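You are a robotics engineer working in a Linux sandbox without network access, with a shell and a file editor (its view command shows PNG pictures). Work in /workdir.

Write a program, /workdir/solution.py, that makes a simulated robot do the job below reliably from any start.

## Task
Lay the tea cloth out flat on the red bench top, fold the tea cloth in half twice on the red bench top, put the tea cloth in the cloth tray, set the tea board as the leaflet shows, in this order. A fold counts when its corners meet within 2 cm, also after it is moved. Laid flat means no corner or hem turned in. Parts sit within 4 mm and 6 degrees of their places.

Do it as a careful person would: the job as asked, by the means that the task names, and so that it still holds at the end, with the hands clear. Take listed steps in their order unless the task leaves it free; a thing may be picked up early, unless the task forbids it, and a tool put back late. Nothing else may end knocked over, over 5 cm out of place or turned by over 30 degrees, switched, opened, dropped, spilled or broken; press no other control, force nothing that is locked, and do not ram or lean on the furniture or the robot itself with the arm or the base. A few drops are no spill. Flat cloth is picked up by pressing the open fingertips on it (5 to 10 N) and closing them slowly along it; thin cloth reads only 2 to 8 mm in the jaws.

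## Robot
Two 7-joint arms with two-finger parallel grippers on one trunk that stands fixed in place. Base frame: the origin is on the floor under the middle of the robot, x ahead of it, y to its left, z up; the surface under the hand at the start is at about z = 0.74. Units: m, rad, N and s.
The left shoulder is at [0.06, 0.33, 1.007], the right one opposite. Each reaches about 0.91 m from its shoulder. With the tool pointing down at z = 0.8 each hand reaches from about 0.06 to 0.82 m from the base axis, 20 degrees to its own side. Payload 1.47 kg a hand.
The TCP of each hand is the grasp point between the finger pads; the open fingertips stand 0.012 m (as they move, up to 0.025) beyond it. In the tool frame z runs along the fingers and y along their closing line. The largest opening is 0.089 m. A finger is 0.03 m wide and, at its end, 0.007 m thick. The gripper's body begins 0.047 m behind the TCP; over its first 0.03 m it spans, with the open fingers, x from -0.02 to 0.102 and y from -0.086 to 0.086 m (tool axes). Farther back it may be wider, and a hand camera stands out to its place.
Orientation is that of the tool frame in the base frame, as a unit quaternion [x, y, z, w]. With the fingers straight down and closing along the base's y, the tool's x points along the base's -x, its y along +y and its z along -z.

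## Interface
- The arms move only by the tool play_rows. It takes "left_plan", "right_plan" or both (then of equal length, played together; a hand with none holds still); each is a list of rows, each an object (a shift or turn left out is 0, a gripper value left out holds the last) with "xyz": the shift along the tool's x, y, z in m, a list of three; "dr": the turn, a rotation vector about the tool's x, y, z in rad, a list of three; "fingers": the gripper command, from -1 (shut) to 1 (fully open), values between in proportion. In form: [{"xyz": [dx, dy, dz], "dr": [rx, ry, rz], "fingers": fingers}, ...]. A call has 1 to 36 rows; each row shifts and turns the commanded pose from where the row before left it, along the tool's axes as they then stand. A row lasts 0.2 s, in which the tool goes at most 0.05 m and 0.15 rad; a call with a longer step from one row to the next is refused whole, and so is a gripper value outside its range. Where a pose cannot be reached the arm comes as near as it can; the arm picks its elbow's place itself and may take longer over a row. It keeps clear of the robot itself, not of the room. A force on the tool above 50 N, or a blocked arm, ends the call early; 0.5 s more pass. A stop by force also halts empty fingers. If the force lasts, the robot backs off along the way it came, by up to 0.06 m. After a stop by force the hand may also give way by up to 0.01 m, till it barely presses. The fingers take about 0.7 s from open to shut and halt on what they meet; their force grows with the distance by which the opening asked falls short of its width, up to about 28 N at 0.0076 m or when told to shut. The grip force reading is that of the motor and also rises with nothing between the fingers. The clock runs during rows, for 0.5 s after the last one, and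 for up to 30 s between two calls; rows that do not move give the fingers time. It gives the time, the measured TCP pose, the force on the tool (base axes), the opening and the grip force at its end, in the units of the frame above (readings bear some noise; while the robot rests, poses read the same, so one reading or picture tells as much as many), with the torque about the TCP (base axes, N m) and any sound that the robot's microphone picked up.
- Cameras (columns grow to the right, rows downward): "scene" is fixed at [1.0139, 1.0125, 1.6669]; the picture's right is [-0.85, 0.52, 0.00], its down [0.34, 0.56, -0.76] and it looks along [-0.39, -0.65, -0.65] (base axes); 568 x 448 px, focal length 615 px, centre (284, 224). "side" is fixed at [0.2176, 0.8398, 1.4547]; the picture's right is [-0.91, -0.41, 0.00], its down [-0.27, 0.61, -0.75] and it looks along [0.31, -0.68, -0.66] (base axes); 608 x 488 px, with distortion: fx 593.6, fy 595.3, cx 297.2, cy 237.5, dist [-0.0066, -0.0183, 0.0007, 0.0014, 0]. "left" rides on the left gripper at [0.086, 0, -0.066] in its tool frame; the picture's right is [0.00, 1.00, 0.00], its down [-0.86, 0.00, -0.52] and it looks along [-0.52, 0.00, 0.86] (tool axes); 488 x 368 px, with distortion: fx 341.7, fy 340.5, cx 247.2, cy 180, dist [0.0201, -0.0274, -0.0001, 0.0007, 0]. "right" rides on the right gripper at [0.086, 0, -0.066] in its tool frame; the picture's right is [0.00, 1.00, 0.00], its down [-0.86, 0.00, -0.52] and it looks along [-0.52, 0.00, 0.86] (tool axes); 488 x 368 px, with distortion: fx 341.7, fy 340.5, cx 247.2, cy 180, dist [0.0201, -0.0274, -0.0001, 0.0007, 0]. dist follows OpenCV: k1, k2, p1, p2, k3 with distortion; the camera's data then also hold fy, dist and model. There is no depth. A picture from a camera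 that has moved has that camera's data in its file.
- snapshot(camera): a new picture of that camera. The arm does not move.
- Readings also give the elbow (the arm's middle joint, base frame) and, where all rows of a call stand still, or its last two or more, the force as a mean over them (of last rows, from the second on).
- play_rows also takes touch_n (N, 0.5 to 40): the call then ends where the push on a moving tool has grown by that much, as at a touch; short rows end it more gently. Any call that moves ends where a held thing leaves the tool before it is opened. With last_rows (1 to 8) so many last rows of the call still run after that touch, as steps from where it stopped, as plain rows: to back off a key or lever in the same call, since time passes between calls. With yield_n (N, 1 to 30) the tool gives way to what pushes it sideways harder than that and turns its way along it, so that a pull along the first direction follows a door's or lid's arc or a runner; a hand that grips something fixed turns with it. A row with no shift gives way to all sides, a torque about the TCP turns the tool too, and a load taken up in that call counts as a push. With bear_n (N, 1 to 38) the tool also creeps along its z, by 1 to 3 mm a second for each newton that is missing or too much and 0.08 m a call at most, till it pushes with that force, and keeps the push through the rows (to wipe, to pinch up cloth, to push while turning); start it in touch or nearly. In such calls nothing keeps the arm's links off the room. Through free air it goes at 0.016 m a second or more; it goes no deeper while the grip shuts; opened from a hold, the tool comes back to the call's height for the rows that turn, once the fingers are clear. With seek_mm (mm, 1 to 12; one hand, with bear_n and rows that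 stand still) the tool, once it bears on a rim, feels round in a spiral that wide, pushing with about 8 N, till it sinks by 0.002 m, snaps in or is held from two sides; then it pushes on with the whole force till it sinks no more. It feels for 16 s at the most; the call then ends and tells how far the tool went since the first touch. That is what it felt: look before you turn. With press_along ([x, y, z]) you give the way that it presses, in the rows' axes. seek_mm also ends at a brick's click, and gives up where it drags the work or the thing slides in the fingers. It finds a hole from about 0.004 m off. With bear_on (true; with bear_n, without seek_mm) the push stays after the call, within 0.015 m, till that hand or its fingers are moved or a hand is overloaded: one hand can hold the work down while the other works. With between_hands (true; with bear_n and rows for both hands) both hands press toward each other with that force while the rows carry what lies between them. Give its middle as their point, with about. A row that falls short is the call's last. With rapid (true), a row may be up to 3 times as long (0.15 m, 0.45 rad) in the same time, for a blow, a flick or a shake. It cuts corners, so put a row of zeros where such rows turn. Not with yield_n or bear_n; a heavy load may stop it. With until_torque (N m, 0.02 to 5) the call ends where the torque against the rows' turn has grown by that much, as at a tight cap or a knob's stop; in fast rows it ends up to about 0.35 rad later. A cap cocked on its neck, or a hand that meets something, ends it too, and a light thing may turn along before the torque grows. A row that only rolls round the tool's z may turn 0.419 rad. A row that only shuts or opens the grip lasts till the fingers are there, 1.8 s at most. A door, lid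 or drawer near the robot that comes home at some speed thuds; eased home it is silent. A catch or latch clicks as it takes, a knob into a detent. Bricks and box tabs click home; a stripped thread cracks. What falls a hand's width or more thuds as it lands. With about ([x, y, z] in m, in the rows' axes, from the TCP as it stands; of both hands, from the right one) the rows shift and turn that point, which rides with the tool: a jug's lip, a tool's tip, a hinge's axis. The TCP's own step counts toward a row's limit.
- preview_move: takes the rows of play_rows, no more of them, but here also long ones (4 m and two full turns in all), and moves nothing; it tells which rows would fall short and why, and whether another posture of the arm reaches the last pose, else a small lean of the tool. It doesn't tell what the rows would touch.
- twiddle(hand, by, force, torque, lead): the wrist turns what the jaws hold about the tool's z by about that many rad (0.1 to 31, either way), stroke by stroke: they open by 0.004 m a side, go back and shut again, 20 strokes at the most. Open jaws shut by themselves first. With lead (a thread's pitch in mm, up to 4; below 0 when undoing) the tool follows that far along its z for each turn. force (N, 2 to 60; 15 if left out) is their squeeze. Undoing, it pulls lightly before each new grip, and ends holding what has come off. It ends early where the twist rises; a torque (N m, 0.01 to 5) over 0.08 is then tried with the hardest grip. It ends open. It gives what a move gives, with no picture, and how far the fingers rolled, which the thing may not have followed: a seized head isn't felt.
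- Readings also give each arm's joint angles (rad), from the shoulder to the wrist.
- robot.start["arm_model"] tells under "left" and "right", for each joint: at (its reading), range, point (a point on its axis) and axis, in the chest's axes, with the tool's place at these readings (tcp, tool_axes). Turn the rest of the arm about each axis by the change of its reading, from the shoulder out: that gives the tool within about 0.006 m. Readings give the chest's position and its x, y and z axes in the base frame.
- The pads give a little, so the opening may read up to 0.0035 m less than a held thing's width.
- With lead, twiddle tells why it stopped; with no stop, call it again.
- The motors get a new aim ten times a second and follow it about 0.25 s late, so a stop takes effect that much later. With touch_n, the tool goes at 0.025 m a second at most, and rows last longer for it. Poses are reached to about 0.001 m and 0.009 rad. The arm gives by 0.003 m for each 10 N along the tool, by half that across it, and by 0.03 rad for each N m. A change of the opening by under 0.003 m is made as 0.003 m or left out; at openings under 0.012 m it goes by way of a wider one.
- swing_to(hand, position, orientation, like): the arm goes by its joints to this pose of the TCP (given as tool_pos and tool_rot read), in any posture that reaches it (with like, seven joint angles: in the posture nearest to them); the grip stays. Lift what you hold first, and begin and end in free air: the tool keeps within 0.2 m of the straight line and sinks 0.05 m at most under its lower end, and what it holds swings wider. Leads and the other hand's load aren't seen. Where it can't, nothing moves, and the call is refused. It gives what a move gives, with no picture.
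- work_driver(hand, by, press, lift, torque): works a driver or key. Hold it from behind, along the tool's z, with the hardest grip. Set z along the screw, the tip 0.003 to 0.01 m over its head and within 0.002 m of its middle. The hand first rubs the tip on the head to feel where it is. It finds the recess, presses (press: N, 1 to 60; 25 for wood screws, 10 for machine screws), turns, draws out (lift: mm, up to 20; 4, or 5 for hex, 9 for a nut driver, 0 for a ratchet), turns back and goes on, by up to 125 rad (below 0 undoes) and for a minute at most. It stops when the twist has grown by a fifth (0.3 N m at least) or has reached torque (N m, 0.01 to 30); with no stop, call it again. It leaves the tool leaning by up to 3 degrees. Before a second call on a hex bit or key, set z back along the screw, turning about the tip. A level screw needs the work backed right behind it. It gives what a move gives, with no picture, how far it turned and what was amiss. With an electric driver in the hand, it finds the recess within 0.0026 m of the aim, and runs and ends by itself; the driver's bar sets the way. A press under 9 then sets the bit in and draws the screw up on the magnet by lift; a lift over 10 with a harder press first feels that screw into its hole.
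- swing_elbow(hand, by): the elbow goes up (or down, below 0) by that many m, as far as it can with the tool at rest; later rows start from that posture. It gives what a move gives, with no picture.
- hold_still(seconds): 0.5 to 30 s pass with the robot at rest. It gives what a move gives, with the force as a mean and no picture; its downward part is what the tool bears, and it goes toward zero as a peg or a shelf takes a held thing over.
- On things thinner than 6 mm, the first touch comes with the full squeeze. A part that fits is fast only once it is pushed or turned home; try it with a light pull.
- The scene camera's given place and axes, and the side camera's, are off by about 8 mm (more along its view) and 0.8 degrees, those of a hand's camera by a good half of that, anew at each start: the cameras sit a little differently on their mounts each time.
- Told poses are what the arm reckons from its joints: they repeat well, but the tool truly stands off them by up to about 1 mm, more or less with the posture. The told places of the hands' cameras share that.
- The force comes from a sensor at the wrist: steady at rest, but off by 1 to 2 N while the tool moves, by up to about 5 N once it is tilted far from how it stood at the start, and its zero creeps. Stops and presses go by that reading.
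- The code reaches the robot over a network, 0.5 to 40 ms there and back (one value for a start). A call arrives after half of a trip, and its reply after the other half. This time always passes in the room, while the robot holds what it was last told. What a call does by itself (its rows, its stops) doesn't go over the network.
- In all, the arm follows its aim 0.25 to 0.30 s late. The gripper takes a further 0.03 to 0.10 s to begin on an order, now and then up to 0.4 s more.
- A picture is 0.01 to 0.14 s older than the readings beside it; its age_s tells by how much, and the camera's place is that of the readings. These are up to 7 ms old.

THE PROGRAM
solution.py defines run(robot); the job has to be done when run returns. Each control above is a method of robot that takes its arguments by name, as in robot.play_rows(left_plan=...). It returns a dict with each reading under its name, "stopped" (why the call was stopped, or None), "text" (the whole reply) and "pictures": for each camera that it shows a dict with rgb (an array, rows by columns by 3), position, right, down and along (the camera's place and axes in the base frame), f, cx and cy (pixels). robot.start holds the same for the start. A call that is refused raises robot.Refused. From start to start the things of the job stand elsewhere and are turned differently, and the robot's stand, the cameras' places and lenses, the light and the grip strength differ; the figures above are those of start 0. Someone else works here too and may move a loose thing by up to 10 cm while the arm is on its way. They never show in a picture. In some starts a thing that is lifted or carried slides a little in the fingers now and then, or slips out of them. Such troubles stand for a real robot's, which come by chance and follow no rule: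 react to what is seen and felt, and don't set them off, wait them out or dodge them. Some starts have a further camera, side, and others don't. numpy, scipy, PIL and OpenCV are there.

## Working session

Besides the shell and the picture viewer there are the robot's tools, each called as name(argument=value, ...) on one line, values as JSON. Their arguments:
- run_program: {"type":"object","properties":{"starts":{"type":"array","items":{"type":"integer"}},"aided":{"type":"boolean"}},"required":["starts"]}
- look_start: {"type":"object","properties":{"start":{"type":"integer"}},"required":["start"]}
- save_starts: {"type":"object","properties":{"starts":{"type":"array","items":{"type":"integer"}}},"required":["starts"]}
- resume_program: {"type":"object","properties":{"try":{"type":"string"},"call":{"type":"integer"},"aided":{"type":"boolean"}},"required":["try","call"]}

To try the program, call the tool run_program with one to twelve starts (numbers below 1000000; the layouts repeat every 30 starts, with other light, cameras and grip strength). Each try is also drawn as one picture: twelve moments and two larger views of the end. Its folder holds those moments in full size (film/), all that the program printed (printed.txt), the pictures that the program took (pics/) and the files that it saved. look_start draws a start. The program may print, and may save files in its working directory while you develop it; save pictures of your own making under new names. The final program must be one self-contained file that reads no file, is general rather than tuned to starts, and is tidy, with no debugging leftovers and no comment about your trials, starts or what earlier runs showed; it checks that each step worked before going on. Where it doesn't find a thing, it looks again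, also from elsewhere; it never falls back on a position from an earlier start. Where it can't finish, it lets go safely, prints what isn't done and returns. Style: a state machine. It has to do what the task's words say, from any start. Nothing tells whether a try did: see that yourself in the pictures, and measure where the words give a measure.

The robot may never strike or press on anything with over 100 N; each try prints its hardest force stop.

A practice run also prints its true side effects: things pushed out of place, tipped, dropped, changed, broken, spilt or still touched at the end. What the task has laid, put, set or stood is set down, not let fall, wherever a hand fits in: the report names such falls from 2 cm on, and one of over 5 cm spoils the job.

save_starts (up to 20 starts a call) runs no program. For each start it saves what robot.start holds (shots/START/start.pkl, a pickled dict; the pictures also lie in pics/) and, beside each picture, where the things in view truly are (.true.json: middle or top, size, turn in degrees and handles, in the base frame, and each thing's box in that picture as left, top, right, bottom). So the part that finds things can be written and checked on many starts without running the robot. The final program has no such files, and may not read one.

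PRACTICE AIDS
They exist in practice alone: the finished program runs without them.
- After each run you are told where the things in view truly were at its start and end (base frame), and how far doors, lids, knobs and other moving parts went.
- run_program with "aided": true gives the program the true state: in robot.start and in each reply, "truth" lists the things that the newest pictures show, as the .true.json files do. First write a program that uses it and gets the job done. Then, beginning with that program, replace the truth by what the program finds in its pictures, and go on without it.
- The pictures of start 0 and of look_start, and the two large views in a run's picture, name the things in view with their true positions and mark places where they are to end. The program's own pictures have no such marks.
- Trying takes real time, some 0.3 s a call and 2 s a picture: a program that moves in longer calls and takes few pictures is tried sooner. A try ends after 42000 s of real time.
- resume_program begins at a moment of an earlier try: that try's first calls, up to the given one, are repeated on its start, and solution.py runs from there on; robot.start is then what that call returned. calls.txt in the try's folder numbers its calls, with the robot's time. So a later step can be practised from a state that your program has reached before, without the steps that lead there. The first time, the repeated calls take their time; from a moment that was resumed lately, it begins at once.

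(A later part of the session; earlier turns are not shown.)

```bash
cd /workdir/dev; cat m_parts.py; cat m_job.py
```

```text
# The place of a part on the board: its recess, the level of its foot, and that of the rim it passes.
Seat = namedtuple("Seat", "kind recess base rim")
SEATS = (Seat(POT, 0, 0.012, BOARD_TOP), Seat(STRAINER, 0, 0.0375, 0.074), Seat(LID, 0, 0.07, 0.0825),
         Seat(CADDY, 1, 0.012, BOARD_TOP), *(Seat(CUP, recess, 0.012, BOARD_TOP) for recess in (2, 3, 4, 5)))
LEANS = (0, 0.15, -0.15, 0.3, -0.3, 0.45, -0.45, 0.6)


def grip_pose(kind, at, base, yaw, lean):
    """The pose that holds an upright part. The hand leans about its closing line, away from the camera's side."""
    height = base + kind.grip + tip_length(kind.width) * np.cos(lean) + 0.013 * abs(np.sin(lean)) * (kind.height - kind.grip < 0.015)
    pose = np.r_[above(at, height), yaw, -lean * heading(yaw)]
    pose[:2] -= np.clip(height - base - kind.height + 0.004, 0, None) * np.tan(lean) * -heading(yaw)
    return pose


def axis_pose(kind, posture, yaw, lean):
    """The pose that holds a part in any posture, with the fingertips a little beyond its axis."""
    pose = np.r_[rings_of(posture, [min(kind.grip + 0.01, kind.height - 0.006) - kind.height / 2], [0])[0, 0], yaw, -lean * heading(yaw)]
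    pose[:3] -= (tip_length(kind.width) - 0.009) * rotation(pose)[:, 2]
    return pose


def in_reach(hand, pose):
    return 0.18 < wrist_distance(hand, pose) < 0.636 and abs(twist(hand, pose, pose[3])) < 2.45


class Parts:
    """Moves the parts of the tea set."""

    def __init__(self, arms, bench):
        self.arms, self.bench = arms, bench
        self.lost_at = np.zeros(2)

    def best_pose(self, hand, poses, width, skip):
        """The cost and the pose of the best of those poses that are in reach and have room."""
        other = {OTHER[hand]: self.arms.rest[OTHER[hand]]}
        poses = [pose for pose in poses if in_reach(hand, pose) and arm_gap({hand: pose, **other}) > 0.03]
        if not poses:
            return np.inf, None
        gaps = self.bench.gaps(poses, width, skip)
        strain = np.array([abs(twist(hand, pose, pose[3])) for pose in poses])
        costs = np.where(gaps > 0.001, 100 * np.maximum(0.018 - gaps, 0) + 0.05 * strain + np.maximum(strain - 2, 0), np.inf)
        return costs.min(), poses[np.argmin(costs)]

    def holding(self, hand, part, at, base, lean, play):
        """The best pose to hold a part at a place, with the jaws wider than it by some play."""
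        poses = [grip_pose(part.kind, at, base, easy_yaw(hand, at) + turn, lean) for turn in np.linspace(-2.4, 2.4, 25)]
        return self.best_pose(hand, poses, part.kind.width + play, [part])

    def plan(self, hand, part, at, base, play):
        """The cost, lean and both end poses of a carry."""
        best = (np.inf, 0, None, None)
        for lean in LEANS:
            if 2 * abs(lean) < best[0]:
                (first, start), (second, end) = (self.holding(hand, part, *place, lean, room)
                                                 for place, room in (((part.at, part.base), 0.02), ((at, base), play)))
                best = min(best, (first + second + 2 * abs(lean), lean, start, end), key=lambda option: option[0])
        return best

    def route(self, hand, end, shape, margin, floor, skip=(), lean=None):
        """The lowest short way to a pose that clears all things. With a lean, it keeps a part upright."""
        start = self.arms.pose(hand)
        ends = np.array([start, end])
        ends[:, 3] = [twist(hand, pose, pose[3]) for pose in ends]
        middle, length = ends[:, :2].mean(0), norm(ends[1, :2] - ends[0, :2])
        side = across(unit(ends[1, :2] - ends[0, :2]))
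        share = np.linspace(0, 1, 4 + int(length / 0.015))[:, None]
        best = (np.inf, None)
        for bow in sorted(np.arange(-0.3, 0.31, 0.03), key=abs):
            for skew in (1, 0.5, 2):
                poses = ends[0] + share * (ends[1] - ends[0])
                poses[:, :2] += bow * side * np.sin(PI * share ** skew)
                cost = norm(np.diff(poses[:, :2], axis=0)).sum()
                if cost >= best[0] or abs(bow) > length:
                    continue
                poses[:, 3] += [easy_yaw(hand, pose) for pose in poses]
                if lean is not None:
                    poses[:, 4:] = [-lean * heading(yaw) for yaw in poses[:, 3]]
                    poses[:, 2] = floor
                centres = placed(poses, shape)
                distances, heights = self.bench.surroundings(centres, skip)
                room = shape[:, 3:] + margin * (heights < 0.125)
                over = (shape[:, 3:] + max(margin, 0.01)) * np.sqrt(np.maximum(1 - (distances.clip(0) / room) ** 2, 0))
                lifts = np.where(distances < room, BENCH_Z + heights + over - centres[..., 2:], 0)
                lifts = ndimage.maximum_filter1d(lifts.max((1, 2)).clip(0), 3)
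                poses[:, 2] += lifts
                cost += 15 * lifts.max() + 15 * lifts.mean() + 5 * np.maximum(0.33 - reach(hand, poses), 0).mean()
                cost += 2 * np.mean(self.bench.inset(poses) < 0.03) * (lean is not None)
                if cost < best[0] and all(in_reach(hand, pose) for pose in poses[1:-1:2]):
                    best = (cost, poses)
        if best[1] is None:
            raise Trouble("the %s hand has no free way" % hand)
        return best[1]

    def retire(self, hand):
        arms = self.arms
        if norm(arms.pose(hand)[:3] - arms.rest[hand][:3]) > 0.03:
            arms.move({hand: [*self.route(hand, arms.rest[hand], hand_shape(OPEN), 0.02, 0)[2:-1:2], arms.rest[hand]]})
        arms.park([hand])

    def travel(self, hand, pose, width):
        """Takes an empty hand to a pose, with the other one out of the way."""
        self.retire(OTHER[hand])
        self.arms.move({hand: [*self.route(hand, pose, hand_shape(OPEN), 0.02, 0)[2:-1:2], pose]}, width=width)

    def close_view(self, hand, at, base, yaw, tilt):
        """A picture of a place from near by."""
        options = [(abs(turn) + 10 * (distance - 0.2), view_pose(above(at, base + 0.04), distance, yaw + turn, tilt, hand))
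                   for distance in (0.2, 0.26, 0.34) for turn in np.arange(-2.4, 2.5, 0.6)]
        for _, pose in sorted(options, key=lambda option: option[0]):
            if in_reach(hand, pose) and self.bench.gaps([pose], OPEN)[0] > 0.03:
                self.travel(hand, pose, OPEN)
                return self.arms.view(hand)
        raise Trouble("the %s hand cannot look at a part" % hand)

    def inspect(self, hand, at, base, yaw):
        return find_parts(self.close_view(hand, at, base, yaw, 0.35), base)

    def locate(self, hand, part, yaw):
        """Finds the place of a part anew from near by, if need be from several sides."""
        for turn in (0, 1.2, -1.2, 0):
            seen = [other.at for other in self.inspect(hand, part.at, part.base, yaw + turn)
                    if other.kind is part.kind and norm(other.at - part.at) < 0.03]
            if seen:
                moved, part.at = norm(seen[0] - part.at), seen[0]
                if moved < 0.015:
                    return
        raise Trouble("the %s is not where it was" % part.kind.name)

    def take(self, hand, part, at, base, play):
        """Takes a part for a carry. Returns the lean and the pose at the carry's end."""
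        arms, kind = self.arms, part.kind
        if arms.askew(hand):
            self.retire(hand)
        start = self.plan(hand, part, at, base, play)[2]
        if part.shown:
            self.locate(hand, part, easy_yaw(hand, part.at) if start is None else start[3])
        if abs(arms.last[hand + "_joint angles"][2]) > 1.1:
            dbg(log, "WOUND", np.array(arms.last[hand + "_joint angles"][:3]))
            self.retire(hand)
        _, lean, start, end = self.plan(hand, part, at, base, play)
        if start is None:
            raise Trouble("the %s cannot be taken" % kind.name)
        dbg(part_error, arms, part, "seen lean %.2f twists %.1f %.1f" % (lean, twist(hand, start, start[3]), twist(hand, end, end[3])))
        self.grasp(hand, kind, start, part.shown)
        return lean, end

    def grasp(self, hand, kind, pose, shown=True):
        """Comes down on a part and shuts the jaws. One that did not show is taken wherever the hand meets something."""
        arms, over = self.arms, pose + [0, 0, kind.height - kind.grip + 0.015, 0, 0, 0]
        self.travel(hand, over + [0, 0, 0.04, 0, 0, 0], kind.width + 0.02)
        if arms.move({hand: [over, pose]}, step=0.005, touch_n=6 if shown else 3) and shown:
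            arms.shift([hand], [0, 0, 0.07], rapid=False)
            raise Trouble("the hand met something over the " + kind.name)
        arms.grip([hand], 0)
        if abs(arms.width(hand) - kind.width + 0.001) > 0.005:
            dbg(log, "width", arms.width(hand))
            self.let_go(hand, kind.width + 0.02)
            raise Trouble("the grip on the %s is not right" % kind.name)

    def let_go(self, hand, width):
        self.arms.grip([hand], width)
        self.arms.shift([hand], [0, 0, 0.05], step=0.025, rapid=False)

    def carry(self, hand, part, lean, end, rim, skip=()):
        """Carries a part low over the bench till it hangs over the rim of its place."""
        arms, kind = self.arms, part.kind
        start = arms.pose(hand)
        shape = hand_shape(kind.width)
        bottom = above(part.at, part.base + 0.004) - start[:3] + np.c_[(kind.radius - 0.004) * FAN[::4], np.zeros(8)]
        shape = np.vstack([shape, np.c_[bottom @ rotation(start), np.full(8, 0.004)]])
        floor = start[2] - part.base + 0.01
        margin = np.clip(self.bench.gaps([start, end], kind.width, [part, *skip]).min() - 0.004, 0.002, 0.01)
        poses = self.route(hand, end, shape, margin, floor, [part, *skip], lean)
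        hover = np.r_[end[:2], floor + rim - 0.002, end[3:]]
        poses[-1, 2] = max(poses[-1, 2], hover[2])
        dbg(log, "   carry", len(poses), "top %.3f" % (poses[:, 2].max() - floor), "w", arms.width(hand), "lean", lean, "gap %.3f" % margin, end[:4], "q", np.array(arms.last[hand + "_joint angles"][:3]))
        arms.move({hand: [*poses, hover]}, step=0.02)

    def lower(self, hand, pose):
        """Lowers a part till it bears on something. Returns how far above the pose that is."""
        arms = self.arms
        for _ in range(2):
            arms.move({hand: np.r_[pose[:2], arms.pose(hand)[2] - 0.001, pose[3:]]}, step=0.005, touch_n=4)
        dbg(log, "   hover", (arms.pose(hand) - pose)[:2] * 1000)
        arms.move({hand: pose - [0, 0, 0.025, 0, 0, 0]}, step=0.003, touch_n=4)
        return arms.pose(hand)[2] - pose[2]

    @contextmanager
    def holding_on(self, hand, kind):
        """Lets go of a part after a carry; if that went wrong, it is first lowered where it hangs."""
        try:
            yield
        except Trouble:
            dbg(log, "   CARRY FAILED", self.arms.width(hand), self.arms.pose(hand), self.arms.last["time"])
            self.lost_at = self.arms.pose(hand)[:2]
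            if self.arms.width(hand) > kind.width - 0.008:
                self.arms.shift([hand], [0, 0, BENCH_Z + 0.02 - self.arms.pose(hand)[2]], step=0.004, touch_n=4)
            raise
        finally:
            self.let_go(hand, kind.width + 0.009)

    def relay(self, hand, part, at):
        """Stands a part at another place of the bench."""
        lean, end = self.take(hand, part, at, 0.0, 0.02)
        with self.holding_on(hand, part.kind):
            self.carry(hand, part, lean, end, 0.0)
            self.lower(hand, end)
        part.at, part.base, part.shown = at, 0.0, 1.0

    def seat(self, part, seat):
        """Sets a part into its place on the board, or else stands it back where it was."""
        arms, bench = self.arms, self.bench
        at = bench.place_of(seat)
        lean, end = self.take("left", part, at, seat.base, 0.008)
        start = arms.pose("left")
        with self.holding_on("left", part.kind):
            self.carry("left", part, lean, end, seat.rim)
            short = self.lower("left", end)
            dbg(log, "   SEAT", part.kind.name, "dz %.4f" % short, (arms.pose("left")[:2] - end[:2]) * 1000)
            if short > 0.002:
                arms.play({"left": [{}] * 3}, bear_n=8, seek_mm=4, press_along=(rotation(end).T @ [0, 0, -1]).tolist())
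                short = arms.pose("left")[2] - end[2]
                dbg(log, "   SEEK dz %.4f" % short, (arms.pose("left")[:2] - end[:2]) * 1000)
            if short > 0.002:
                arms.shift(["left"], [0, 0, seat.rim + 0.008 - seat.base], step=0.01)
                self.carry("left", Part(part.kind, at, seat.rim + 0.008), lean, start, 0.0, [part])
                self.lower("left", start)
        if not -0.007 < short <= 0.002:
            raise Trouble("the %s does not go into its place" % part.kind.name)
        part.at, part.base = at, seat.base
        bench.loose.remove(part)
        bench.seated[seat] = part

    def review_board(self):
        """Looks where the board is, whether the parts on it are in their places, and whether others stand on it."""
        bench = self.bench
        self.travel("left", bench.board_pose(0.36), OPEN)
        view = self.arms.view("left")
        bench.take_board(fit_board([view], bench.board, self.arms.mounts["left"], False)[0])
        dbg(save_board, self, view)
        for recess in {seat.recess for seat in bench.seated}:
            seat = max((seat for seat in bench.seated if seat.recess == recess), key=lambda seat: seat.base)
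            at = bench.place_of(seat)
            looks = chain([find_parts(view, seat.base)], (self.inspect("left", at, seat.base, easy_yaw("left", at) + turn) for turn in (0, 1.5, -1.5)))
            if not any(part.kind is seat.kind and norm(part.at - at) < 0.005 for parts in looks for part in parts):
                del bench.seated[seat]
                raise Trouble("the %s is not in its place" % seat.kind.name)
        return view

    def strays(self, view, seat):
        """The parts for a seat that stand on the board without having been set there. One that
        was lost over the seat, and shows upright nowhere, is taken to lie askew in it."""
        bench = self.bench
        at, seated = bench.place_of(seat), list(bench.seated.values())
        parts = [part for part in find_parts(view, seat.base) if norm(part.at - at) < 0.008]
        parts += [part for part in find_parts(view, BOARD_TOP) if bench.board.distance(part.at) < 0
                  and all(norm(part.at - other.at) > 0.025 for other in parts + seated)]
        if norm(self.lost_at - at) < 0.03 and sum(part.kind is seat.kind for part in parts + seated + bench.loose) < seat.kind.count:
            parts.append(Part(seat.kind, at, seat.base + 0.005, shown=0.0))
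        return [part for part in parts if part.kind is seat.kind]

    def free_places(self, cost, skip=()):
        """Places on the bench, and their costs with the want of room added."""
        places = MAP.points()[::4, ::4].reshape(-1, 2)
        places = places[self.bench.inset(places) > 0.05]
< truncated lines 267-282 >
... best[0]:
                    upright, yaw = np.r_[above(places[index], kind.height / 2), 0, 0], easy_yaw(hand, places[index])
                    poses = [axis_pose(kind, upright, yaw + side * turn, last) for side in (-1, 1) for turn in (1.3, PI / 2)]
                    second, end = self.best_pose(hand, poses, kind.width + 0.02, ())
                    best = min(best, (first + second + costs[index], hand, start, end), key=lambda option: option[0])
        return best

    def raise_up(self, kind, at):
        """Looks whether a part has fallen over at a place, and stands it up. Returns whether it did."""
        arms, hand = self.arms, min(HANDS, key=lambda hand: abs(reach(hand, at) - 0.45))
        posture = fit_posture([self.close_view(hand, at, 0, easy_yaw(hand, at) + turn, 0.1) for turn in (-1.8, 0, 1.8)], kind, at)
        dbg(posture_error, self, kind, at, posture)
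        if posture is None or posture[4] < 0.35:
            return False
        self.bench.clutter &= norm(MAP.points() - posture[:2]) > 0.07
        _, hand, start, end = min((self.raising(hand, kind, posture) for hand in HANDS), key=lambda option: option[0])
        dbg(log, "raising", hand, start, end)
        if start is None:
            return False
        self.retire(hand)
        self.grasp(hand, kind, start)
        shape = np.vstack([hand_shape(kind.width), np.r_[(posture[:3] - start[:3]) @ rotation(start), np.hypot(kind.radius, kind.height / 2)]])
        with self.holding_on(hand, kind):
            arms.shift([hand], [0, 0, 0.02], step=0.01)
            hover = end + [0, 0, 0.018, 0, 0, 0]
            arms.move({hand: [*self.route(hand, hover, shape, 0.005, 0), hover]}, step=0.02)
            self.lower(hand, end)
        self.retire(hand)
        return True

    def move_aside(self, part, cost):
        """Stands a part at the free place with the least cost, by the hand that does it best, if one can."""
        places, costs = self.free_places(cost, [part])
        best = (np.inf, None, None)
        for hand in HANDS:
            if any(np.isfinite(self.holding(hand, part, part.at, part.base, lean, 0.02)[0]) for lean in LEANS):
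                own = np.where(abs(reach(hand, places) - 0.485) < 0.215, costs, np.inf)
                for index in np.argsort(own)[:120:8]:
                    if own[index] < best[0]:
                        effort = self.plan(hand, part, places[index], 0.0, 0.02)[0] + 20 * max(0.3 - reach(hand, part.at), 0)
                        best = min(best, (own[index] + effort, hand, places[index]), key=lambda option: option[0])
                        if np.isfinite(effort):
                            break
        if best[1] is None:
            return False
        dbg(log, "relay", part.kind.name, best[1], part.at, best[2])
        self.relay(best[1], part, best[2])
        return True

    def bring_near(self, part, seat):
        """Stands a part elsewhere on the bench if it is on the board, where it may be tilted, or if the left
        hand cannot take it to its place. Returns whether it did."""
        if (not part.base and 0.28 < reach("left", part.at) < 0.7
                and np.isfinite(self.plan("left", part, self.bench.place_of(seat), seat.base, 0.008)[0])):
            return False
        if not self.move_aside(part, lambda places: norm(places - part.at) + 10 * np.maximum(abs(reach("left", places) - 0.48) - 0.14, 0)
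                               + 10 * np.maximum(self.arms.rest["right"][1] + 0.33 - places[:, 1], 0) + (norm(places - part.at) < 0.05)):
            raise Trouble("the %s is out of reach" % part.kind.name)
        return True
class Job:
    """The state machine. Each state is a method that returns the name of the next one."""

    STEPS = ("lay the cloth flat", "fold the cloth twice", "put the cloth in the tray", "set the tea board")
    LONGEST = 11000  # seconds after which no more is tried on the cloth
    STATES = {  # how often a state may be entered, and the state that follows if it goes wrong
        "wake": (3, "wake"), "clear": (30, "survey"), "survey": (36, "survey"), "raise_part": (36, "survey"), "shift_heap": (4, "survey"),
        "judge": (500, "survey"), "slide_heap": (80, "judge"), "draw_hem": (100, "judge"), "lay_anew": (80, "judge"),
        "tow": (70, "judge"), "scrape": (60, "judge"), "smooth": (60, "judge"), "shake_out": (40, "judge"),
        "fold": (7, "judge"), "stow": (9, "survey"), "judge_tray": (10, "survey"), "set_board": (50, "survey")}
    MEANS = {  # from how large a share of the cloth on which means are tried in turn, while none gets it further
        0.8: "smooth scrape smooth scrape smooth scrape smooth scrape smooth lay_anew " * 3,
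        0.6: "lay_anew scrape tow lay_anew scrape tow lay_anew draw_hem lay_anew",
        0.0: "lay_anew draw_hem lay_anew draw_hem lay_anew draw_hem lay_anew"}

    def __init__(self, robot):
        self.arms = Arms(robot)
        self.bench = Bench(self.arms)
        self.parts = Parts(self.arms, self.bench)
        self.spreader = Spreader(self.arms, self.bench)
        self.folder = Folder(self.arms, self.bench)
        self.done, self.tries = 0, Counter()
        self.cloth_at = self.sight = None
        self.start_afresh(0.0)

    def start_afresh(self, share):
        """Forgets which means were tried, as the cloth lies in a new way."""
        self.best_share, self.lately, self.towed = share, Counter(), []
        if share < 0.6:
            self.trailed = []

    def work(self):
        state = "wake"
        state = dbg(restore, self, state)
        while state:
            dbg(enter, self, state)
            most, fallback = self.STATES[state]
            self.tries[state] += 1
            self.lately[state] += 1
            if self.tries[state] > most or (self.arms.last["time"] > self.LONGEST and not self.done):
                break
            try:
                state = getattr(self, state)()
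            except (Trouble, ValueError, IndexError) as trouble:
                print("%s: %s" % (state, trouble))
                dbg(trouble_log, self, trouble)
                self.let_go()
                state = fallback
        self.let_go()
        if self.done < len(self.STEPS):
            print("Not done: " + ", ".join(self.STEPS[self.done:]))

    def let_go(self):
        """Frees both hands and takes them to their places of rest."""
        for _ in range(3):
            try:
                if self.bench.zone is not None:
                    self.spreader.let_go()
                self.arms.park(HANDS)
                return
            except Trouble as trouble:
                dbg(log, "TROUBLE in let_go", trouble)
                print("letting go: %s" % trouble)
                self.arms.untangle()

    def wake(self):
        for hand in HANDS:
            self.arms.swing(hand, HOME[hand])
        self.bench.survey()
        self.bench.calibrate()
        self.bench.choose_zone()
        dbg(log, "zone", self.bench.zone, "near", self.bench.near, "far", self.bench.far, "parts", len(self.bench.loose))
        return "clear"

    def survey(self):
        self.bench.survey()
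        if self.bench.patches and self.lately["raise_part"] < 8:
            return "raise_part"
        return "set_board" if self.done >= 3 else "clear"

    def raise_part(self):
        """Stands up a part that has fallen over."""
        if any(self.parts.raise_up(*patch) for patch in self.bench.patches):
            return "survey"
        return "set_board" if self.done >= 3 else "clear"

    def clear(self):
        """Moves one part out of the way of the cloth."""
        bench, folded = self.bench, self.done == 2

        def cost(places):
            hindrance = bench.hindrance(places, folded, 0.012)
            return (norm(places - part.at) + 0.4 * (reach("left", places) > 0.68) + 9 * (bench.tray.distance(places) < 0.1)
                    + np.where(hindrance < bench.hindrance(part.at, folded) - 0.5, 10 * hindrance, np.inf))

        blocking = sorted((part for part in bench.loose if bench.hindrance(part.at, folded) > folded), key=lambda part: bench.hindrance(part.at, folded))
        may_shift = not folded and self.tries["shift_heap"] < 3
        covered = may_shift and bench.covered()
        for part in () if covered else blocking:
            if self.parts.move_aside(part, cost):
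                return "clear"
        for hand in HANDS:
            self.parts.retire(hand)
        self.cloth_at = bench.heap_middle()
        if self.cloth_at is None:
            return "judge_tray"
        bench.clutter &= ~bench.heap
        hidden = len(bench.loose) < len(SEATS) and not self.tries["judge"] and not self.tries["shift_heap"]
        stuck = may_shift and any(bench.off_zone(part.at) < -0.04 for part in blocking)
        return "shift_heap" if covered or hidden or stuck else "judge"

    def shift_heap(self):
        """Takes the cloth off parts that it hides or hems in."""
        sight = self.spreader.look("left", self.cloth_at, 0.45)
        self.arms.park(["left"])
        self.spreader.shift_heap(sight)
        return "survey"

    def judge(self):
        """Looks how the cloth lies, and picks the means to get it flat."""
        sight = self.sight = self.spreader.look("left", self.cloth_at, 0.53)
        self.arms.park(["left"])
        self.cloth_at, share = sight.centre, sight.open_share()
        if sight.is_stack():
            return "stow" if self.done == 2 else "shake_out"
        if not self.best_share - 0.2 < share < self.best_share + 0.03:
            self.start_afresh(share)
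        if norm(sight.centre - self.cloth_place()) > (0.045 if share < 0.33 else 0.15 if share < 0.6 else 0.105) and self.lately["slide_heap"] < 2:
            return "slide_heap"
        self.done = int(sight.is_flat())
        if self.done:
            return "fold" if share > 0.99 or self.lately["smooth"] > 1 else "smooth"
        sharp = share > 0.8 and sight.cuts.max() < BLUNT and self.lately["smooth"] < 2
        barred = {"smooth": sight.cuts.max() > 0.07, "scrape": sharp or not sight.tucks([]),
                  "lay_anew": not self.spreader.hem_grips(sight)}
        due = Counter()
        for state in next(means for least, means in self.MEANS.items() if share > least).split():
            due[state] += 1
            if self.lately[state] < due[state] and not barred.get(state):
                return state
        return "shake_out"

    def cloth_place(self):
        """Where the cloth should lie: a heap to one side, so that there is room to draw it out."""
        return self.bench.zone + np.array([-0.01, 0.08]) * (self.sight.open_share() < 0.33)

    def slide_heap(self):
        if self.spreader.slide_heap(self.sight, self.cloth_place()):
            self.cloth_at = self.bench.zone
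        return "judge"

    def draw_hem(self):
        if self.spreader.draw_hem(self.sight, self.lately["draw_hem"] - 1):
            self.cloth_at = self.bench.zone
        return "judge"

    def tow(self):
        way = self.spreader.tow(self.sight, self.towed)
        if way is not None:
            self.towed.append(way)
            self.cloth_at = self.bench.zone
        return "judge"

    def scrape(self):
        """Uses the bench's edge, unless the robot's stand leaves no drop behind it."""
        if self.bench.near < 0.2:
            return "tow"
        self.cloth_at, self.trailed = self.bench.zone, []
        self.towed = self.spreader.scrape(self.sight, self.towed)
        return "judge"

    def shake_out(self):
        """Lifts the cloth by one spot, each time by another, and lays it down loosely for a new beginning."""
        self.start_afresh(0.0)
        self.done, self.cloth_at = 0, self.sight.centre
        hand = self.spreader.take_up(self.sight, 2.4 * self.tries["shake_out"])
        self.cloth_at = self.bench.zone
        self.spreader.put_down(hand, self.bench.zone, 0.17)
        return "judge"

    def lay_anew(self):
        self.cloth_at = self.bench.zone
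        options = self.spreader.hem_grips(self.sight, trailed=self.trailed)
        lay = options[0 if self.sight.open_share() > 0.75 else (self.lately["lay_anew"] - 1) % len(options)]
        self.trailed = self.trailed[-4:] + [lay]
        self.spreader.lay_anew(lay)
        turn = np.arccos(lay.trail) - lay.bearing
        self.trailed = [old._replace(bearing=old.bearing + turn) for old in self.trailed]
        return "judge"

    def smooth(self):
        self.spreader.smooth(self.sight)
        return "judge"

    def fold(self):
        self.start_afresh(0.0)
        self.cloth_at = self.folder.fold_second(self.folder.take_side(self.folder.fold_first(self.sight)))
        self.folder.pat_corners(self.folder.look("left", self.cloth_at, 0.35, 0.008))
        if not self.folder.check(self.cloth_at, 0)[0]:
            raise Trouble("the folds are not clean")
        self.done = 2
        return "stow"

    def stow(self):
        """Draws the folded cloth into the tray, unless a part has to be moved out of its way first."""
        bench = self.bench
        bench.find_tray()
        sight = self.folder.look("left", self.cloth_at, 0.35, 0.008)
        self.cloth_at = sight.centre
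        if not sight.is_stack():
            raise Trouble("the folds are not clean")
        tail, edge = sight.middles[np.argsort(sight.middles[:, 0])[[0, -1]]]
        bench.track = bench.tow_track(tail, angle_of(edge - tail), 10)
        self.arms.park(["left"])
        if self.lately["stow"] == 1 and any(bench.off_track(part.at) < -0.02 for part in bench.loose):
            return "survey"
        self.folder.stow(edge, *bench.track)
        return "judge_tray"

    def judge_tray(self):
        """Looks whether the cloth lies in the tray with its corners together; if not, it is taken out again."""
        self.bench.find_tray()
        clean, self.sight = self.folder.check(self.bench.tray.centre, self.bench.track[1][-1], self.bench.tray)
        self.arms.park(["left"])
        if self.done < 2:
            return "shake_out"
        self.done = 3 if clean else 0
        return "survey"

    def set_board(self):
        """Checks the board, and brings the next part of the leaflet nearer to it or sets it."""
        bench = self.bench
        view = self.parts.review_board()
        seat = next((seat for seat in SEATS if seat not in bench.seated), None)
        if seat is None:
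            self.done = 4
            return None
        bench.loose = [part for part in bench.loose if not part.base]
        bench.loose += self.parts.strays(view, seat)
        parts = sorted((part for part in bench.loose if part.kind is seat.kind), key=lambda part: (-part.base, norm(part.at - bench.board.centre)))
        if not parts:
            raise Trouble("the %s is not in view" % seat.kind.name)
        if not self.parts.bring_near(parts[0], seat):
            self.parts.seat(parts[0], seat)
        return "set_board"
```

```bash
cd /workdir/dev; cat m_bench.py
```

```text
# A kind of part: the radius and height of its rim, its full height, the radius of its foot and the height at which it is full, the width
# at which it is gripped and the fingertips' height there, and its looks (size, green, blue, hollowness) with their leeway.
Kind = namedtuple("Kind", "name count radius rim height foot waist width grip looks leeway")
POT = Kind("pot", 1, 0.029, 0.062, 0.062, 0.023, 0.02, 0.058, 0.035, (1.02, 0.69, 0.0, 0.65), (0.03, 0.05, 0.05, 0.25))
STRAINER = Kind("strainer", 1, 0.029, 0.045, 0.045, 0.023, 0.034, 0.058, 0.037, (1.015, 0.49, 0.11, 0.13), (0.03, 0.04, 0.05, 0.15))
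LID = Kind("lid", 1, 0.0255, 0.009, 0.03, 0.0255, 0.0, 0.017, 0.019, (1.02, 0.65, 0.02, -0.09), (0.03, 0.04, 0.05, 0.08))
CADDY = Kind("caddy", 1, 0.022, 0.064, 0.064, 0.021, 0.047, 0.044, 0.036, (0.98, 0.0, -0.3, -0.1), (0.03, 0.12, 0.1, 0.1))
CUP = Kind("cup", 4, 0.022, 0.038, 0.038, 0.012, 0.021, 0.044, 0.018, (1.035, 0.7, 0.0, 0.45), (0.03, 0.05, 0.05, 0.18))
KINDS = (POT, STRAINER, LID, CADDY, CUP)

BOARD_SIZE, BOARD_TOP = np.array([0.252, 0.148]), 0.022
TRAY_SIZE, TRAY_TOP = np.array([0.21, 0.21]), 0.022
LEAFLET_SIZE, LEAFLET_TOP = np.array([0.42, 0.193]), 0.27
RECESSES = np.array([  # x and y on the board, and radius
    [-0.048, 0.038, 0.0247], [0.048, 0.038, 0.0228],
    [-0.096, -0.038, 0.0137], [-0.032, -0.038, 0.0137], [0.032, -0.038, 0.0137], [0.096, -0.038, 0.0137]])
MAP = Grid([0.1, -0.9], [1.0, 1.1], 0.005)
FAN = np.array([heading(angle) for angle in np.arange(0, 2 * PI, PI / 16)])


class Part:
    """A part, its place, the level on which it stands, how doubtful its sighting was, and how much of its rim showed."""

    def __init__(self, kind, at, base=0.0, doubt=0.0, shown=1.0):
        self.kind, self.at, self.base, self.doubt, self.shown = kind, at, base, doubt, shown


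class Box(namedtuple("Box", "centre yaw size")):
    """A rectangular thing on the bench."""

    def place(self, local):
        return self.centre + turned(local, self.yaw)

    def distance(self, points):
        """How far points are outside it; below 0 within."""
        beyond = abs(turned(points - self.centre, -self.yaw)) - self.size / 2
        return norm(np.maximum(beyond, 0)) + np.minimum(beyond.max(-1), 0)


def find_box(layer, size, least):
    """The rectangle that best covers a marked patch of the map, or None."""
    half = int(norm(size) / 2 / MAP.cell) + 5
    cells = MAP.cell * np.moveaxis(np.mgrid[-half:half + 1, -half:half + 1], 0, -1)
    best, found = least, None
    for yaw in np.radians(np.arange(-135, 45 if size[0] != size[1] else -45, 2)):
        distance = Box(np.zeros(2), yaw, size).distance(cells)
        inside = np.clip(0.5 - distance / MAP.cell, 0, 1)
        around = (1 - inside) * (distance < 0.02)
        score = cv2.filter2D(layer.astype(np.float32), -1, inside / inside.sum() - 0.5 * around / around.sum())
        if score.max() > best:
            best, found = score.max(), Box(MAP.low + MAP.cell * np.array(np.unravel_index(score.argmax(), score.shape)), yaw, size)
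    return found


def colour_maps(views):
    """For each cell of the map, how many views show it, show bare bench, the board's and the tray's wood."""
    maps = np.zeros((4,) + MAP.shape)
    for view in views:
        green, blue, _ = np.moveaxis(view.tints(), -1, 0)
        yellow = green - blue
        bare = (abs(yellow) < 0.2) & (green > -0.2) & (green < 0.28)
        board = (yellow > 0.48) & (blue < -0.14) & (green > 0.24) & (green < 0.45)
        tray = (yellow > 0.22) & (yellow < 0.48) & (green > 0.08) & (green < 0.3)
        for layer, mask, height in zip(maps, (np.ones_like(bare), bare, board, tray), (0, 0, BOARD_TOP, 0.012)):
            image, shown = view.plan(MAP, BENCH_Z + height, mask.astype(np.float32))
            layer += image * shown
    return maps[0], maps[1], maps[2] / np.maximum(maps[0], 1), maps[3] / np.maximum(maps[0], 1)


def fit_circle(grid, image, shown, centre, radius, reaches):
    """Fits a circle to the places where an image falls off outward. Also returns the share that fits."""
    for far in reaches:
        offsets = np.linspace(-far, far, 25) * grid.cell
        ways = FAN[grid.sample(shown.astype(np.float32), centre + (radius + 3 * grid.cell) * FAN) > 0.99]
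        if len(ways) < 12:
            return centre, radius, 0.0
        profiles = grid.sample(image, centre + (radius + offsets[:, None]) * ways[:, None])
        points = centre + (radius + falls(profiles, offsets))[:, None] * ways
        fit = optimize.least_squares(lambda x: (norm(points - x[:2]) - x[2]) / grid.cell, np.r_[centre, radius],
                                     loss="cauchy", f_scale=0.4, x_scale=grid.cell)
        centre, radius = fit.x[:2], fit.x[2]
    return centre, radius, (abs(fit.fun) < 0.7).sum() / len(FAN)


def find_parts(view, base=0.0):
    """The parts that stand upright at a level in a picture, known by their rims."""
    level = BENCH_Z + base + 0.04
    depth = view.eye[2] - level
    corners = view.ground(np.array([[0, 0], [0, 1], [1, 0], [1, 1]]) * view.rgb.shape[1::-1], level)[:, :2]
    grid = Grid(np.maximum(corners.min(0), view.eye[:2] - 1.3 * depth), np.minimum(corners.max(0), view.eye[:2] + 1.3 * depth),
                max(depth / view.K[0, 0], 0.0008))
    image, shown = view.plan(grid, level, view.tints())
    green, blue, light = np.moveaxis(image, -1, 0)
    pale = light + (green - blue) / 3 - blue
    edge = pale if base == 0 else abs(green + blue) + 0.6 * pale if base < 0.06 else 2 * (green - blue) + 0.3 * light
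    glare = (view.plan(grid, level)[0][..., 0] > 245).astype(np.float32)
    slope = np.array(np.gradient(cv2.GaussianBlur(edge, (0, 0), 1.0))) * ndimage.binary_erosion(shown, iterations=3)
    slope = (slope / (np.hypot(*slope) + 0.03)).astype(np.float32)
    radii = np.array([kind.radius * depth / (depth + 0.04 - kind.rim) for kind in KINDS])
    guesses = np.outer(radii, 1.02 + np.array([-0.006, 0, 0.006]) / depth).ravel()
    scores = []
    for radius in guesses / grid.cell:
        steps = np.mgrid[-int(radius) - 4:int(radius) + 5, -int(radius) - 4:int(radius) + 5]
        ring = np.exp(-(np.hypot(*steps) - radius) ** 2 / 2)
        scores.append(-sum(cv2.filter2D(slope[k], -1, ring * steps[k] / radius / ring.sum()) for k in (0, 1)))
    best = np.max(scores, axis=0)
    parts = []
    for cell in np.argwhere((best == ndimage.maximum_filter(best, int(2 * radii.min() / grid.cell))) & (best > 0.33)):
        guess = guesses[np.argmax([score[tuple(cell)] for score in scores])]
        centre, radius, share = fit_circle(grid, edge, shown, grid.low + grid.cell * cell, guess, (3.5, 2.5))

        def band(layer, inner, outer):
            return np.median(grid.sample(layer, centre + radius * np.linspace(inner, outer, 4)[:, None, None] * FAN))

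        looks = band(green, 0.6, 0.9), band(blue, 0.6, 0.9), band(pale, 0.88, 0.95) - band(pale, 0.6, 0.75)
        if band(glare, 0, 0.9) > 0.5 and base < 0.06 and abs(radius / radii[KINDS.index(CADDY)] - 1) < 0.05:
            looks = CADDY.looks[1:]
        odds = [norm((np.r_[radius / size, looks] - kind.looks) / kind.leeway) for kind, size in zip(KINDS, radii)]
        if share > 0.6 and min(odds) < 4.5:
            kind = KINDS[np.argmin(odds)]
            at = view.ground(view.project(np.r_[centre, level]), BENCH_Z + base + kind.rim)[:2]
            parts.append(Part(kind, at, base, min(odds) + 8 * (1 - share) + 2 * norm(at - view.eye[:2]) / depth, share))
    return parts


def coloured(view, kind):
    """The pixels that have the colour of a kind of part."""
    green, blue, _ = np.moveaxis(view.tints(), -1, 0)
    return ((green < 0.06) & (blue < -0.17) if kind is CADDY else (green > 0.38) & (blue > -0.15)) & (view.clear > 0)


def rings_of(posture, levels, radii):
    """Points on circles about the axis of a part. Its posture is its middle, and the bearing and the angle by which it is tilted."""
    points = np.dstack([np.multiply.outer(radii, FAN), np.outer(levels, np.ones(len(FAN)))])
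    return posture[:3] + points @ Rot.from_euler("ZY", posture[3:]).as_matrix().T


def seam_strength(view, posture):
    """How much the seam of the caddy's lid shows where it should in a posture."""
    rings = rings_of(posture, CADDY.waist - CADDY.height / 2 + np.linspace(-0.008, 0.008, 33), np.full(33, CADDY.radius))
    facing = np.argsort(norm(rings[0] - view.eye))[:9]
    light = cv2.remap(view.tints()[..., 2], view.project(rings[:, facing]).astype(np.float32), None, cv2.INTER_LINEAR)
    return abs(ndimage.gaussian_filter1d(light.mean(1), 1.5, order=2))[5:-5].max()


def fit_posture(views, kind, at):
    """The posture in which a part fits its outlines in some pictures, or None."""
    spot, outlines = above(at, 0.03), []
    for view in views:
        pixels = np.moveaxis(np.indices(view.clear.shape)[::-1], 0, -1)
        near = norm(pixels - view.project(spot)) < 0.06 * view.K[0, 0] / norm(spot - view.eye)
        mask = ndimage.binary_opening(coloured(view, kind) & near, iterations=2)
        outlines.append((pixels[largest(ndimage.binary_closing(mask, iterations=4))] @ FAN.T).max(0, initial=-1000))

    def misfit(posture):
        points = rings_of(posture, np.array([0, kind.waist, kind.height]) - kind.height / 2, [kind.foot, kind.radius, kind.radius])
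        return np.concatenate([(view.project(points) @ FAN.T).max((0, 1)) - outline for view, outline in zip(views, outlines)])

    fit = min((optimize.least_squares(misfit, np.r_[spot, bearing, tilt], loss="soft_l1", x_scale=[0.02, 0.02, 0.02, 1, 1])
               for bearing in np.arange(0, 2 * PI, PI / 4) for tilt in (0.7, 1.5)), key=lambda fit: fit.cost)
    posture = np.r_[fit.x[:3], fit.x[3] + PI * (wrap(fit.x[4]) < 0), abs(wrap(fit.x[4]))]
    if kind is CADDY and abs(posture[4] - PI / 2) < 0.7:
        posture = max((posture, posture * [1, 1, 1, 1, -1] + [0, 0, 0, PI, PI]), key=lambda own: sum(seam_strength(view, own) for view in views))
    dbg(log, "posture", kind.name, posture, "misfit %.1f" % np.median(abs(fit.fun)))
    return posture if np.median(abs(fit.fun)) < 3 else None


def board_edges():
    """Points along the edges of the board, and the way outward at each."""
    normals = np.repeat([[1, 0], [-1, 0], [0, 1], [0, -1]], 20, axis=0)
    along = np.tile(np.linspace(-0.9, 0.9, 20), 4)[:, None] * abs(normals[:, ::-1])
    return (normals + along) * BOARD_SIZE / 2, normals


def fit_board(views, board, mount, calibrate):
    """Fits the board to its edges in pictures from above; to calibrate, also the camera's seat on its mount."""
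    points, normals = board_edges()
    level = BENCH_Z + BOARD_TOP
    spread = np.r_[0.004, 0.004, 0.008, 0.008, 0.008, 0.008] * calibrate
    state = np.r_[np.zeros(6), board.centre, board.yaw, 0]
    for far in (0.018, 0.006, 0.004):
        offsets, found = np.linspace(-far, far, 41), []
        for view in views:
            view.seat(mount + state[:6] * spread)
            lines = state[6:8] + turned(points[:, None] + offsets[:, None] * normals[:, None], state[8])
            pixels = view.project(np.dstack([lines, np.full(lines.shape[:2], level)])).astype(np.float32)
            image = cv2.GaussianBlur(view.rgb[..., 1].astype(np.float32), (0, 0), 0.7)
            shown = cv2.remap(view.clear, pixels, None, cv2.INTER_NEAREST).all(1)
            edges = points + falls(cv2.remap(image, pixels, None, cv2.INTER_CUBIC), offsets)[:, None] * normals
            found.append((view, view.project(np.c_[state[6:8] + turned(edges, state[8]), np.full(len(edges), level)]), shown))

        def misfit(x):
            return np.concatenate([
                (((turned(view.seat(mount + x[:6] * spread).ground(pixels, level)[:, :2] - x[6:8], -x[8]) - points) * normals).sum(1)
                 - x[9])[shown] for view, pixels, shown in found])

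        state = optimize.least_squares(lambda x: np.r_[misfit(x) / 0.0004, x[:6], x[9] / 0.0005], state, loss="cauchy",
                                       x_scale=np.r_[np.ones(6), 0.003, 0.003, 0.01, 0.001]).x
    if (abs(misfit(state)) < 0.0008).sum() < 40 * len(views):
        raise Trouble("the board's edges are not where they were expected")
    return Box(state[6:8], state[8], BOARD_SIZE), mount + state[:6] * spread


def recess_darkness(view, board):
    """How much darker the picture is within the recesses than around them."""
    rings = board.place(RECESSES[:, None, None, :2] + (RECESSES[:, 2, None] + [-0.003, 0.004])[..., None, None] * FAN)
    light = lookup(view.tints()[..., 2], view.project(np.concatenate([rings, np.full(rings.shape[:-1] + (1,), BENCH_Z + BOARD_TOP)], -1)))
    return np.median(light[:, 1] - light[:, 0], axis=1)


class Bench:
    """What is known of the bench top and the things on it."""

    def __init__(self, arms):
        self.arms = arms
        self.board = self.tray = self.leaflet = self.zone = self.heap = None
        self.loose, self.seated = [], {}
        self.surveys = 0

    def survey(self):
        """Looks over the whole bench with both hands' cameras; if parts are missing, once more from other places."""
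        arms, views = self.arms, []
        for _ in range(2):
            aside = np.array([(0, 0), (0.05, 0.07), (-0.02, 0.12)][self.surveys % 3])
            self.surveys += 1
            for ys, xs in (((0.32, -0.3), (0.36, 0.53, 0.7)), ((0.64, 0.02), (0.7, 0.53, 0.36))):
                for x in xs:
                    arms.move({hand: view_pose(above(aside + [x, y], 0), 0.5, PI, hand=hand) for hand, y in zip(HANDS, ys)}, width=OPEN)
                    views += [arms.view(hand) for hand in HANDS]
            if self.outline(views)[1][0] < -0.58:
                for x in (0.38, 0.66):
                    arms.move({"right": view_pose(above([x, -0.56], 0), 0.5, PI, hand="right")})
                    views.append(arms.view("right"))
            self.read(views)
            arms.rest["right"] = pose_at("right", [0.49, max(self.ends[0] - 0.04, -0.55), 1.08], PI)
            arms.park(HANDS)
            dbg(log, "survey", len(self.loose), len(self.seated))
            if len(self.loose) + len(self.seated) >= len(SEATS):
                return

    def outline(self, views):
        """The bench's near edge, and its ends."""
        bare = largest(ndimage.binary_opening(colour_maps(views)[1] > 0.6, iterations=2))
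        rows, columns = np.flatnonzero(bare.sum(1) > 60), np.flatnonzero(bare.sum(0) > 25)
        if not len(rows) or not len(columns):
            raise Trouble("the bench is not in view")
        return MAP.low[0] + MAP.cell * rows[0], MAP.low[1] + MAP.cell * columns[[0, -1]]

    def read(self, views):
        cells = MAP.points()
        seen, bare, board, tray = colour_maps(views)
        self.near, self.ends = self.outline(views)
        self.top = (cells[..., 0] >= self.near) & (cells[..., 1] >= self.ends[0]) & (cells[..., 1] <= self.ends[1])
        taken = self.top & (bare < 0.6)
        found = find_box(board * self.top, BOARD_SIZE, 0.25), find_box(tray * self.top, TRAY_SIZE, 0.25) or self.tray
        if None in found:
            raise Trouble("the board or the tray is not in view")
        self.take_board(found[0])
        self.tray = found[1]
        taken &= (self.board.distance(cells) > 0.012) & (self.tray.distance(cells) > 0.012)
        self.leaflet = find_box(taken * np.where(seen > 0, 1.0, 0.5), LEAFLET_SIZE, 0.35) or Box(np.array([2.0, 0]), 0, LEAFLET_SIZE)
        taken &= self.leaflet.distance(cells) > 0.012
        self.loose = []
        for part in sorted((part for view in views for part in find_parts(view)), key=lambda part: part.doubt):
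            if (part.doubt < 7 and self.near - 0.02 < part.at[0] < 0.87
                    and self.leaflet.distance(part.at) > 0 and self.board.distance(part.at) > 0
                    and all(norm(part.at - other.at) > 0.035 for other in self.loose)
                    and sum(other.kind is part.kind for other in self.loose) < part.kind.count):
                self.loose.append(part)
                taken &= norm(cells - part.at) > part.kind.radius + 0.008
        self.clutter = ndimage.binary_opening(taken & (seen > 0), iterations=2)
        self.heap = largest(self.clutter & (cells[..., 0] < 0.86))
        self.patches = list(self.odd_patches(views))

    def odd_patches(self, views):
        """The kinds of which a part is missing while their colour shows away from all known things, and where."""
        cells, known = MAP.points(), self.loose + list(self.seated.values())
        free = self.top & (cells[..., 0] < 0.86) & (self.leaflet.distance(cells) > 0.012) & (self.tray.distance(cells) > -0.01)
        if self.heap.sum() * MAP.cell ** 2 > 0.009:
            free &= ~ndimage.binary_dilation(self.heap, iterations=3)
        for part in known:
            free &= norm(cells - part.at) > part.kind.radius + 0.012
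        for kind in (POT, STRAINER, CADDY, CUP):
            if sum(part.kind is kind for part in known) < kind.count:
                votes, seen = np.sum([view.plan(MAP, BENCH_Z + 0.03, coloured(view, kind).astype(np.float32)) for view in views], axis=0)
                patch = largest(free & (votes > 0.6 * seen))
                if patch.sum() * MAP.cell ** 2 > 0.0005:
                    yield kind, cells[patch].mean(0)

    def heap_middle(self):
        """The middle of the largest thing that is none of those known, or None."""
        return MAP.points()[self.heap].mean(0) if self.heap.sum() * MAP.cell ** 2 > 0.004 else None

    def covered(self):
        """The parts on whose rims the heap lies."""
        cells = MAP.points()[self.heap]
        return [part for part in self.loose if part.shown < 0.82 and (norm(cells - part.at) < part.kind.radius + 0.02).sum() > 10]

    def open_cells(self, grid, parts=True):
        """The cells of the bench top on which nothing known stands."""
        cells = grid.points()
        free = self.inset(cells) > 0.004
        for box in (self.board, self.tray, self.leaflet):
            free &= box.distance(cells) > 0.008
        for part in self.loose if parts else ():
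            free &= norm(cells - part.at) > part.kind.radius + 0.012
        return free

    def choose_zone(self):
        """Picks the work place for the cloth, and the place of its first fold."""
        cells, free = MAP.points(), self.open_cells(MAP, False)
        costs = 8 * np.maximum(0.2 - MAP.cell * ndimage.distance_transform_cdt(free, "chessboard"), 0)
        costs += 3 * np.maximum(0.24 - self.leaflet.distance(cells), 0) + norm((cells - [0.48, 0]) * [0.6, 1])
        costs += 3 * np.maximum(cells[..., 1] - 0.08, 0) + 12 * np.maximum(self.ends[0] + 0.275 - cells[..., 1], 0)
        for hand in HANDS:
            costs += 4 * np.maximum(reach(hand, cells + [0.15, SIDE[hand] * 0.06]) - 0.71, 0)
        for part in self.loose:
            costs += 0.03 * (abs(cells - part.at).max(-1) < 0.25)
        self.zone = cells[np.unravel_index(np.argmin(costs), costs.shape)]
        ahead = ~free & (abs(cells[..., 1] - self.zone[1]) < 0.16) & (cells[..., 0] > self.zone[0])
        self.far = cells[ahead][:, 0].min(initial=1.0)
        self.fold = np.array([max(self.near + 0.16, min(self.far - 0.2, 0.47)), self.zone[1]])
        self.track = self.tow_track(self.fold + [-0.129, 0.074], 0, 1)

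    def off_zone(self, points):
        """How far points are from where the cloth and the hands need room till it is folded."""
        heap = self.zone if self.heap_middle() is None else self.heap_middle()
        boxes = (Box(self.zone - [0.05, 0], 0, np.array([0.59, 0.53])), Box(self.fold - [0.035, 0.25], 0, np.array([0.24, 0.2])),
                 Box((heap + self.zone) / 2, angle_of(heap - self.zone), np.array([norm(heap - self.zone), 0.28])))
        return np.min([box.distance(points) for box in boxes], axis=0)

    def hindrance(self, points, folded, margin=0.0):
        """How much parts at these points are in the way: greatly if of the next step, a little if of another one."""
        now, later = (self.off_zone(points), self.off_track(points))[::-1 if folded else 1]
        return np.where(now < margin, 2 + 30 * (margin - now), later < margin)

    def off_track(self, points):
        """How far parts at these points are from the way of the folded cloth to the tray."""
        places, yaws = self.track
        middles = np.vstack([places + far * np.c_[np.cos(yaws), np.sin(yaws)] for far in (0.04, 0.11)])
        return spatial.KDTree(middles[self.tray.distance(middles) > -0.02]).query(points)[0] - 0.135

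    def tow_track(self, tail, yaw, heed):
        """A smooth way along which the folded cloth can be drawn into the tray: places of its trailing edge, and headings.
        The more heed it takes of the parts, the further it goes round them."""
        share = np.linspace(0, 1, 36)[:, None]
        weights = np.hstack([(1 - share) ** 3, 3 * share * (1 - share) ** 2, 3 * share ** 2 * (1 - share), share ** 3])
        outline = np.array([(x, y) for x in (0, 0.05, 0.1, 0.15) for y in (-0.075, 0, 0.075)])
        options = []
        for side, askew, first, last in product(range(4), (-0.12, 0, 0.12), *[(0.04, 0.07, 0.1, 0.14, 0.2, 0.28, 0.38)] * 2):
            inward = heading(self.tray.yaw + side * PI / 2 + askew)
            end = self.tray.centre - (0.063 - 0.05 * abs(askew)) * inward
            places = weights @ np.array([tail, tail + first * heading(yaw), end - last * inward, end])
            steps = places[2:] - places[:-2]
            yaws = np.unwrap(np.r_[yaw, np.arctan2(steps[:, 1], steps[:, 0]), angle_of(inward)])
            ways = np.c_[np.cos(yaws), np.sin(yaws)]
            cloth = places[:, None] + outline[:, :1] * ways[:, None] + outline[:, 1:] * ways[:, None, ::-1] * [-1, 1]
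            lengths, bends = norm(np.diff(places, axis=0)), abs(np.diff(yaws))
            options.append((lengths.sum() + 0.1 * bends.sum() + 2 * np.maximum(bends - lengths / 0.11, 0).sum() + 1.5 * abs(askew)
                            + 0.5 * (yaws[np.argmax(self.tray.distance(cloth).min(1) < 0)] - yaws[-1] + askew) ** 2
                            + 30 * max(0.012 - self.board.distance(cloth).min(), 0) + 80 * max(0.03 - self.leaflet.distance(cloth).min(), 0)
                            + 30 * max(-self.inset(cloth).min() - 0.01, 0) + heed * sum(max(0.055 - norm(cloth - part.at).min(), 0) for part in self.loose)
                            + 8 * max(abs(reach("left", places + 0.11 * ways) - 0.5).max() - 0.22, 0), places, yaws))
        return min(options, key=lambda option: option[0])[1:]

    def find_tray(self):
        self.arms.move({"left": view_pose(above(self.tray.centre - [0.03, 0], 0), 0.45, PI, hand="left")}, width=OPEN)
        tray = find_box(colour_maps([self.arms.view("left")])[3] * self.top, TRAY_SIZE, 0.25)
        if tray is None:
            raise Trouble("the tray is not where it was")
        self.tray = tray

    def surroundings(self, points, skip=()):
        """The level distance from points to each thing on the bench, and the things' heights."""
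        parts = [part for part in self.loose + list(self.seated.values()) if part not in skip]
        discs = [[*part.at, part.kind.radius, part.base + part.kind.rim + 0.008 * (part.kind is LID)] for part in parts]
        discs += [[*part.at, LID.width / 2, part.base + LID.height] for part in parts if part.kind is LID]
        discs += [[*cell, 0.014, 0.06 if cell[0] < 0.85 else 0.15] for cell in MAP.points()[::4, ::4][self.clutter[::4, ::4]]]
        discs = np.array(discs + [[2, 0, 0, 0]])
        points = np.asarray(points)[..., :2]
        boxes = [(self.board, BOARD_TOP), (self.tray, TRAY_TOP)] + [
            (self.leaflet._replace(size=LEAFLET_SIZE * [1, 1 - low]), LEAFLET_TOP * (low + 0.25)) for low in (0, 0.25, 0.5, 0.75)]
        distances = np.concatenate([norm(points[..., None, :] - discs[:, :2]) - discs[:, 2],
                                    np.stack([box.distance(points) for box, _ in boxes], -1)], -1)
        return distances, np.r_[discs[:, 3], [height for _, height in boxes]]

    def gaps(self, poses, width, skip=()):
        """The room that a hand has at each pose."""
        shape = hand_shape(width)
        centres = placed(poses, shape)
        distances, heights = self.surroundings(centres, skip)
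        return (np.hypot(np.maximum(distances, 0), np.maximum(centres[..., 2:] - BENCH_Z - heights, 0)).min(-1) - shape[:, 3]).min(-1)

    def inset(self, points):
        """How far points are within the edges of the bench top."""
        return np.minimum(points[..., 0] - self.near, np.minimum(points[..., 1] - self.ends[0], self.ends[1] - points[..., 1]))

    def take_board(self, box):
        """Keeps a newly seen place of the board, the same way round as before."""
        flip = self.board is not None and np.cos(box.yaw - self.board.yaw) < 0
        self.board = box._replace(yaw=wrap(box.yaw + PI * flip))
        for seat, part in self.seated.items():
            part.at = self.place_of(seat)

    def place_of(self, seat):
        return self.board.place(RECESSES[seat.recess, :2])

    def board_pose(self, height, turn=0.0, tilt=0.28):
        """A pose with the left camera over the board, so that it sees none of its sides."""
        yaw = easy_yaw("left", self.board.centre) + turn
        pose = np.r_[0, 0, 0, yaw, -tilt * heading(yaw)]
        pose[:3] = above(self.board.centre - 0.05 * heading(yaw), BOARD_TOP + height) - rotation(pose) @ CAMERA_AT
        return pose

    def calibrate(self):
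        """Finds how the left camera sits on its mount, and which way round the board lies."""
        arms, views = self.arms, []
        for height, turn, tilt in ((0.4, 0, 0.3), (0.4, 1.5, 0.4), (0.22, 1.5, 0.2), (0.22, 0, 0.2), (0.22, -1.5, 0.2), (0.4, -1.5, 0.4)):
            arms.move({"left": self.board_pose(height, turn, tilt)}, width=OPEN)
            views.append(arms.view("left"))
        arms.park(["left"])
        board, arms.mounts["left"] = fit_board(views, self.board, np.zeros(6), True)
        self.board = max((board, board._replace(yaw=wrap(board.yaw + PI))), key=lambda box: recess_darkness(views[0], box).sum())
```

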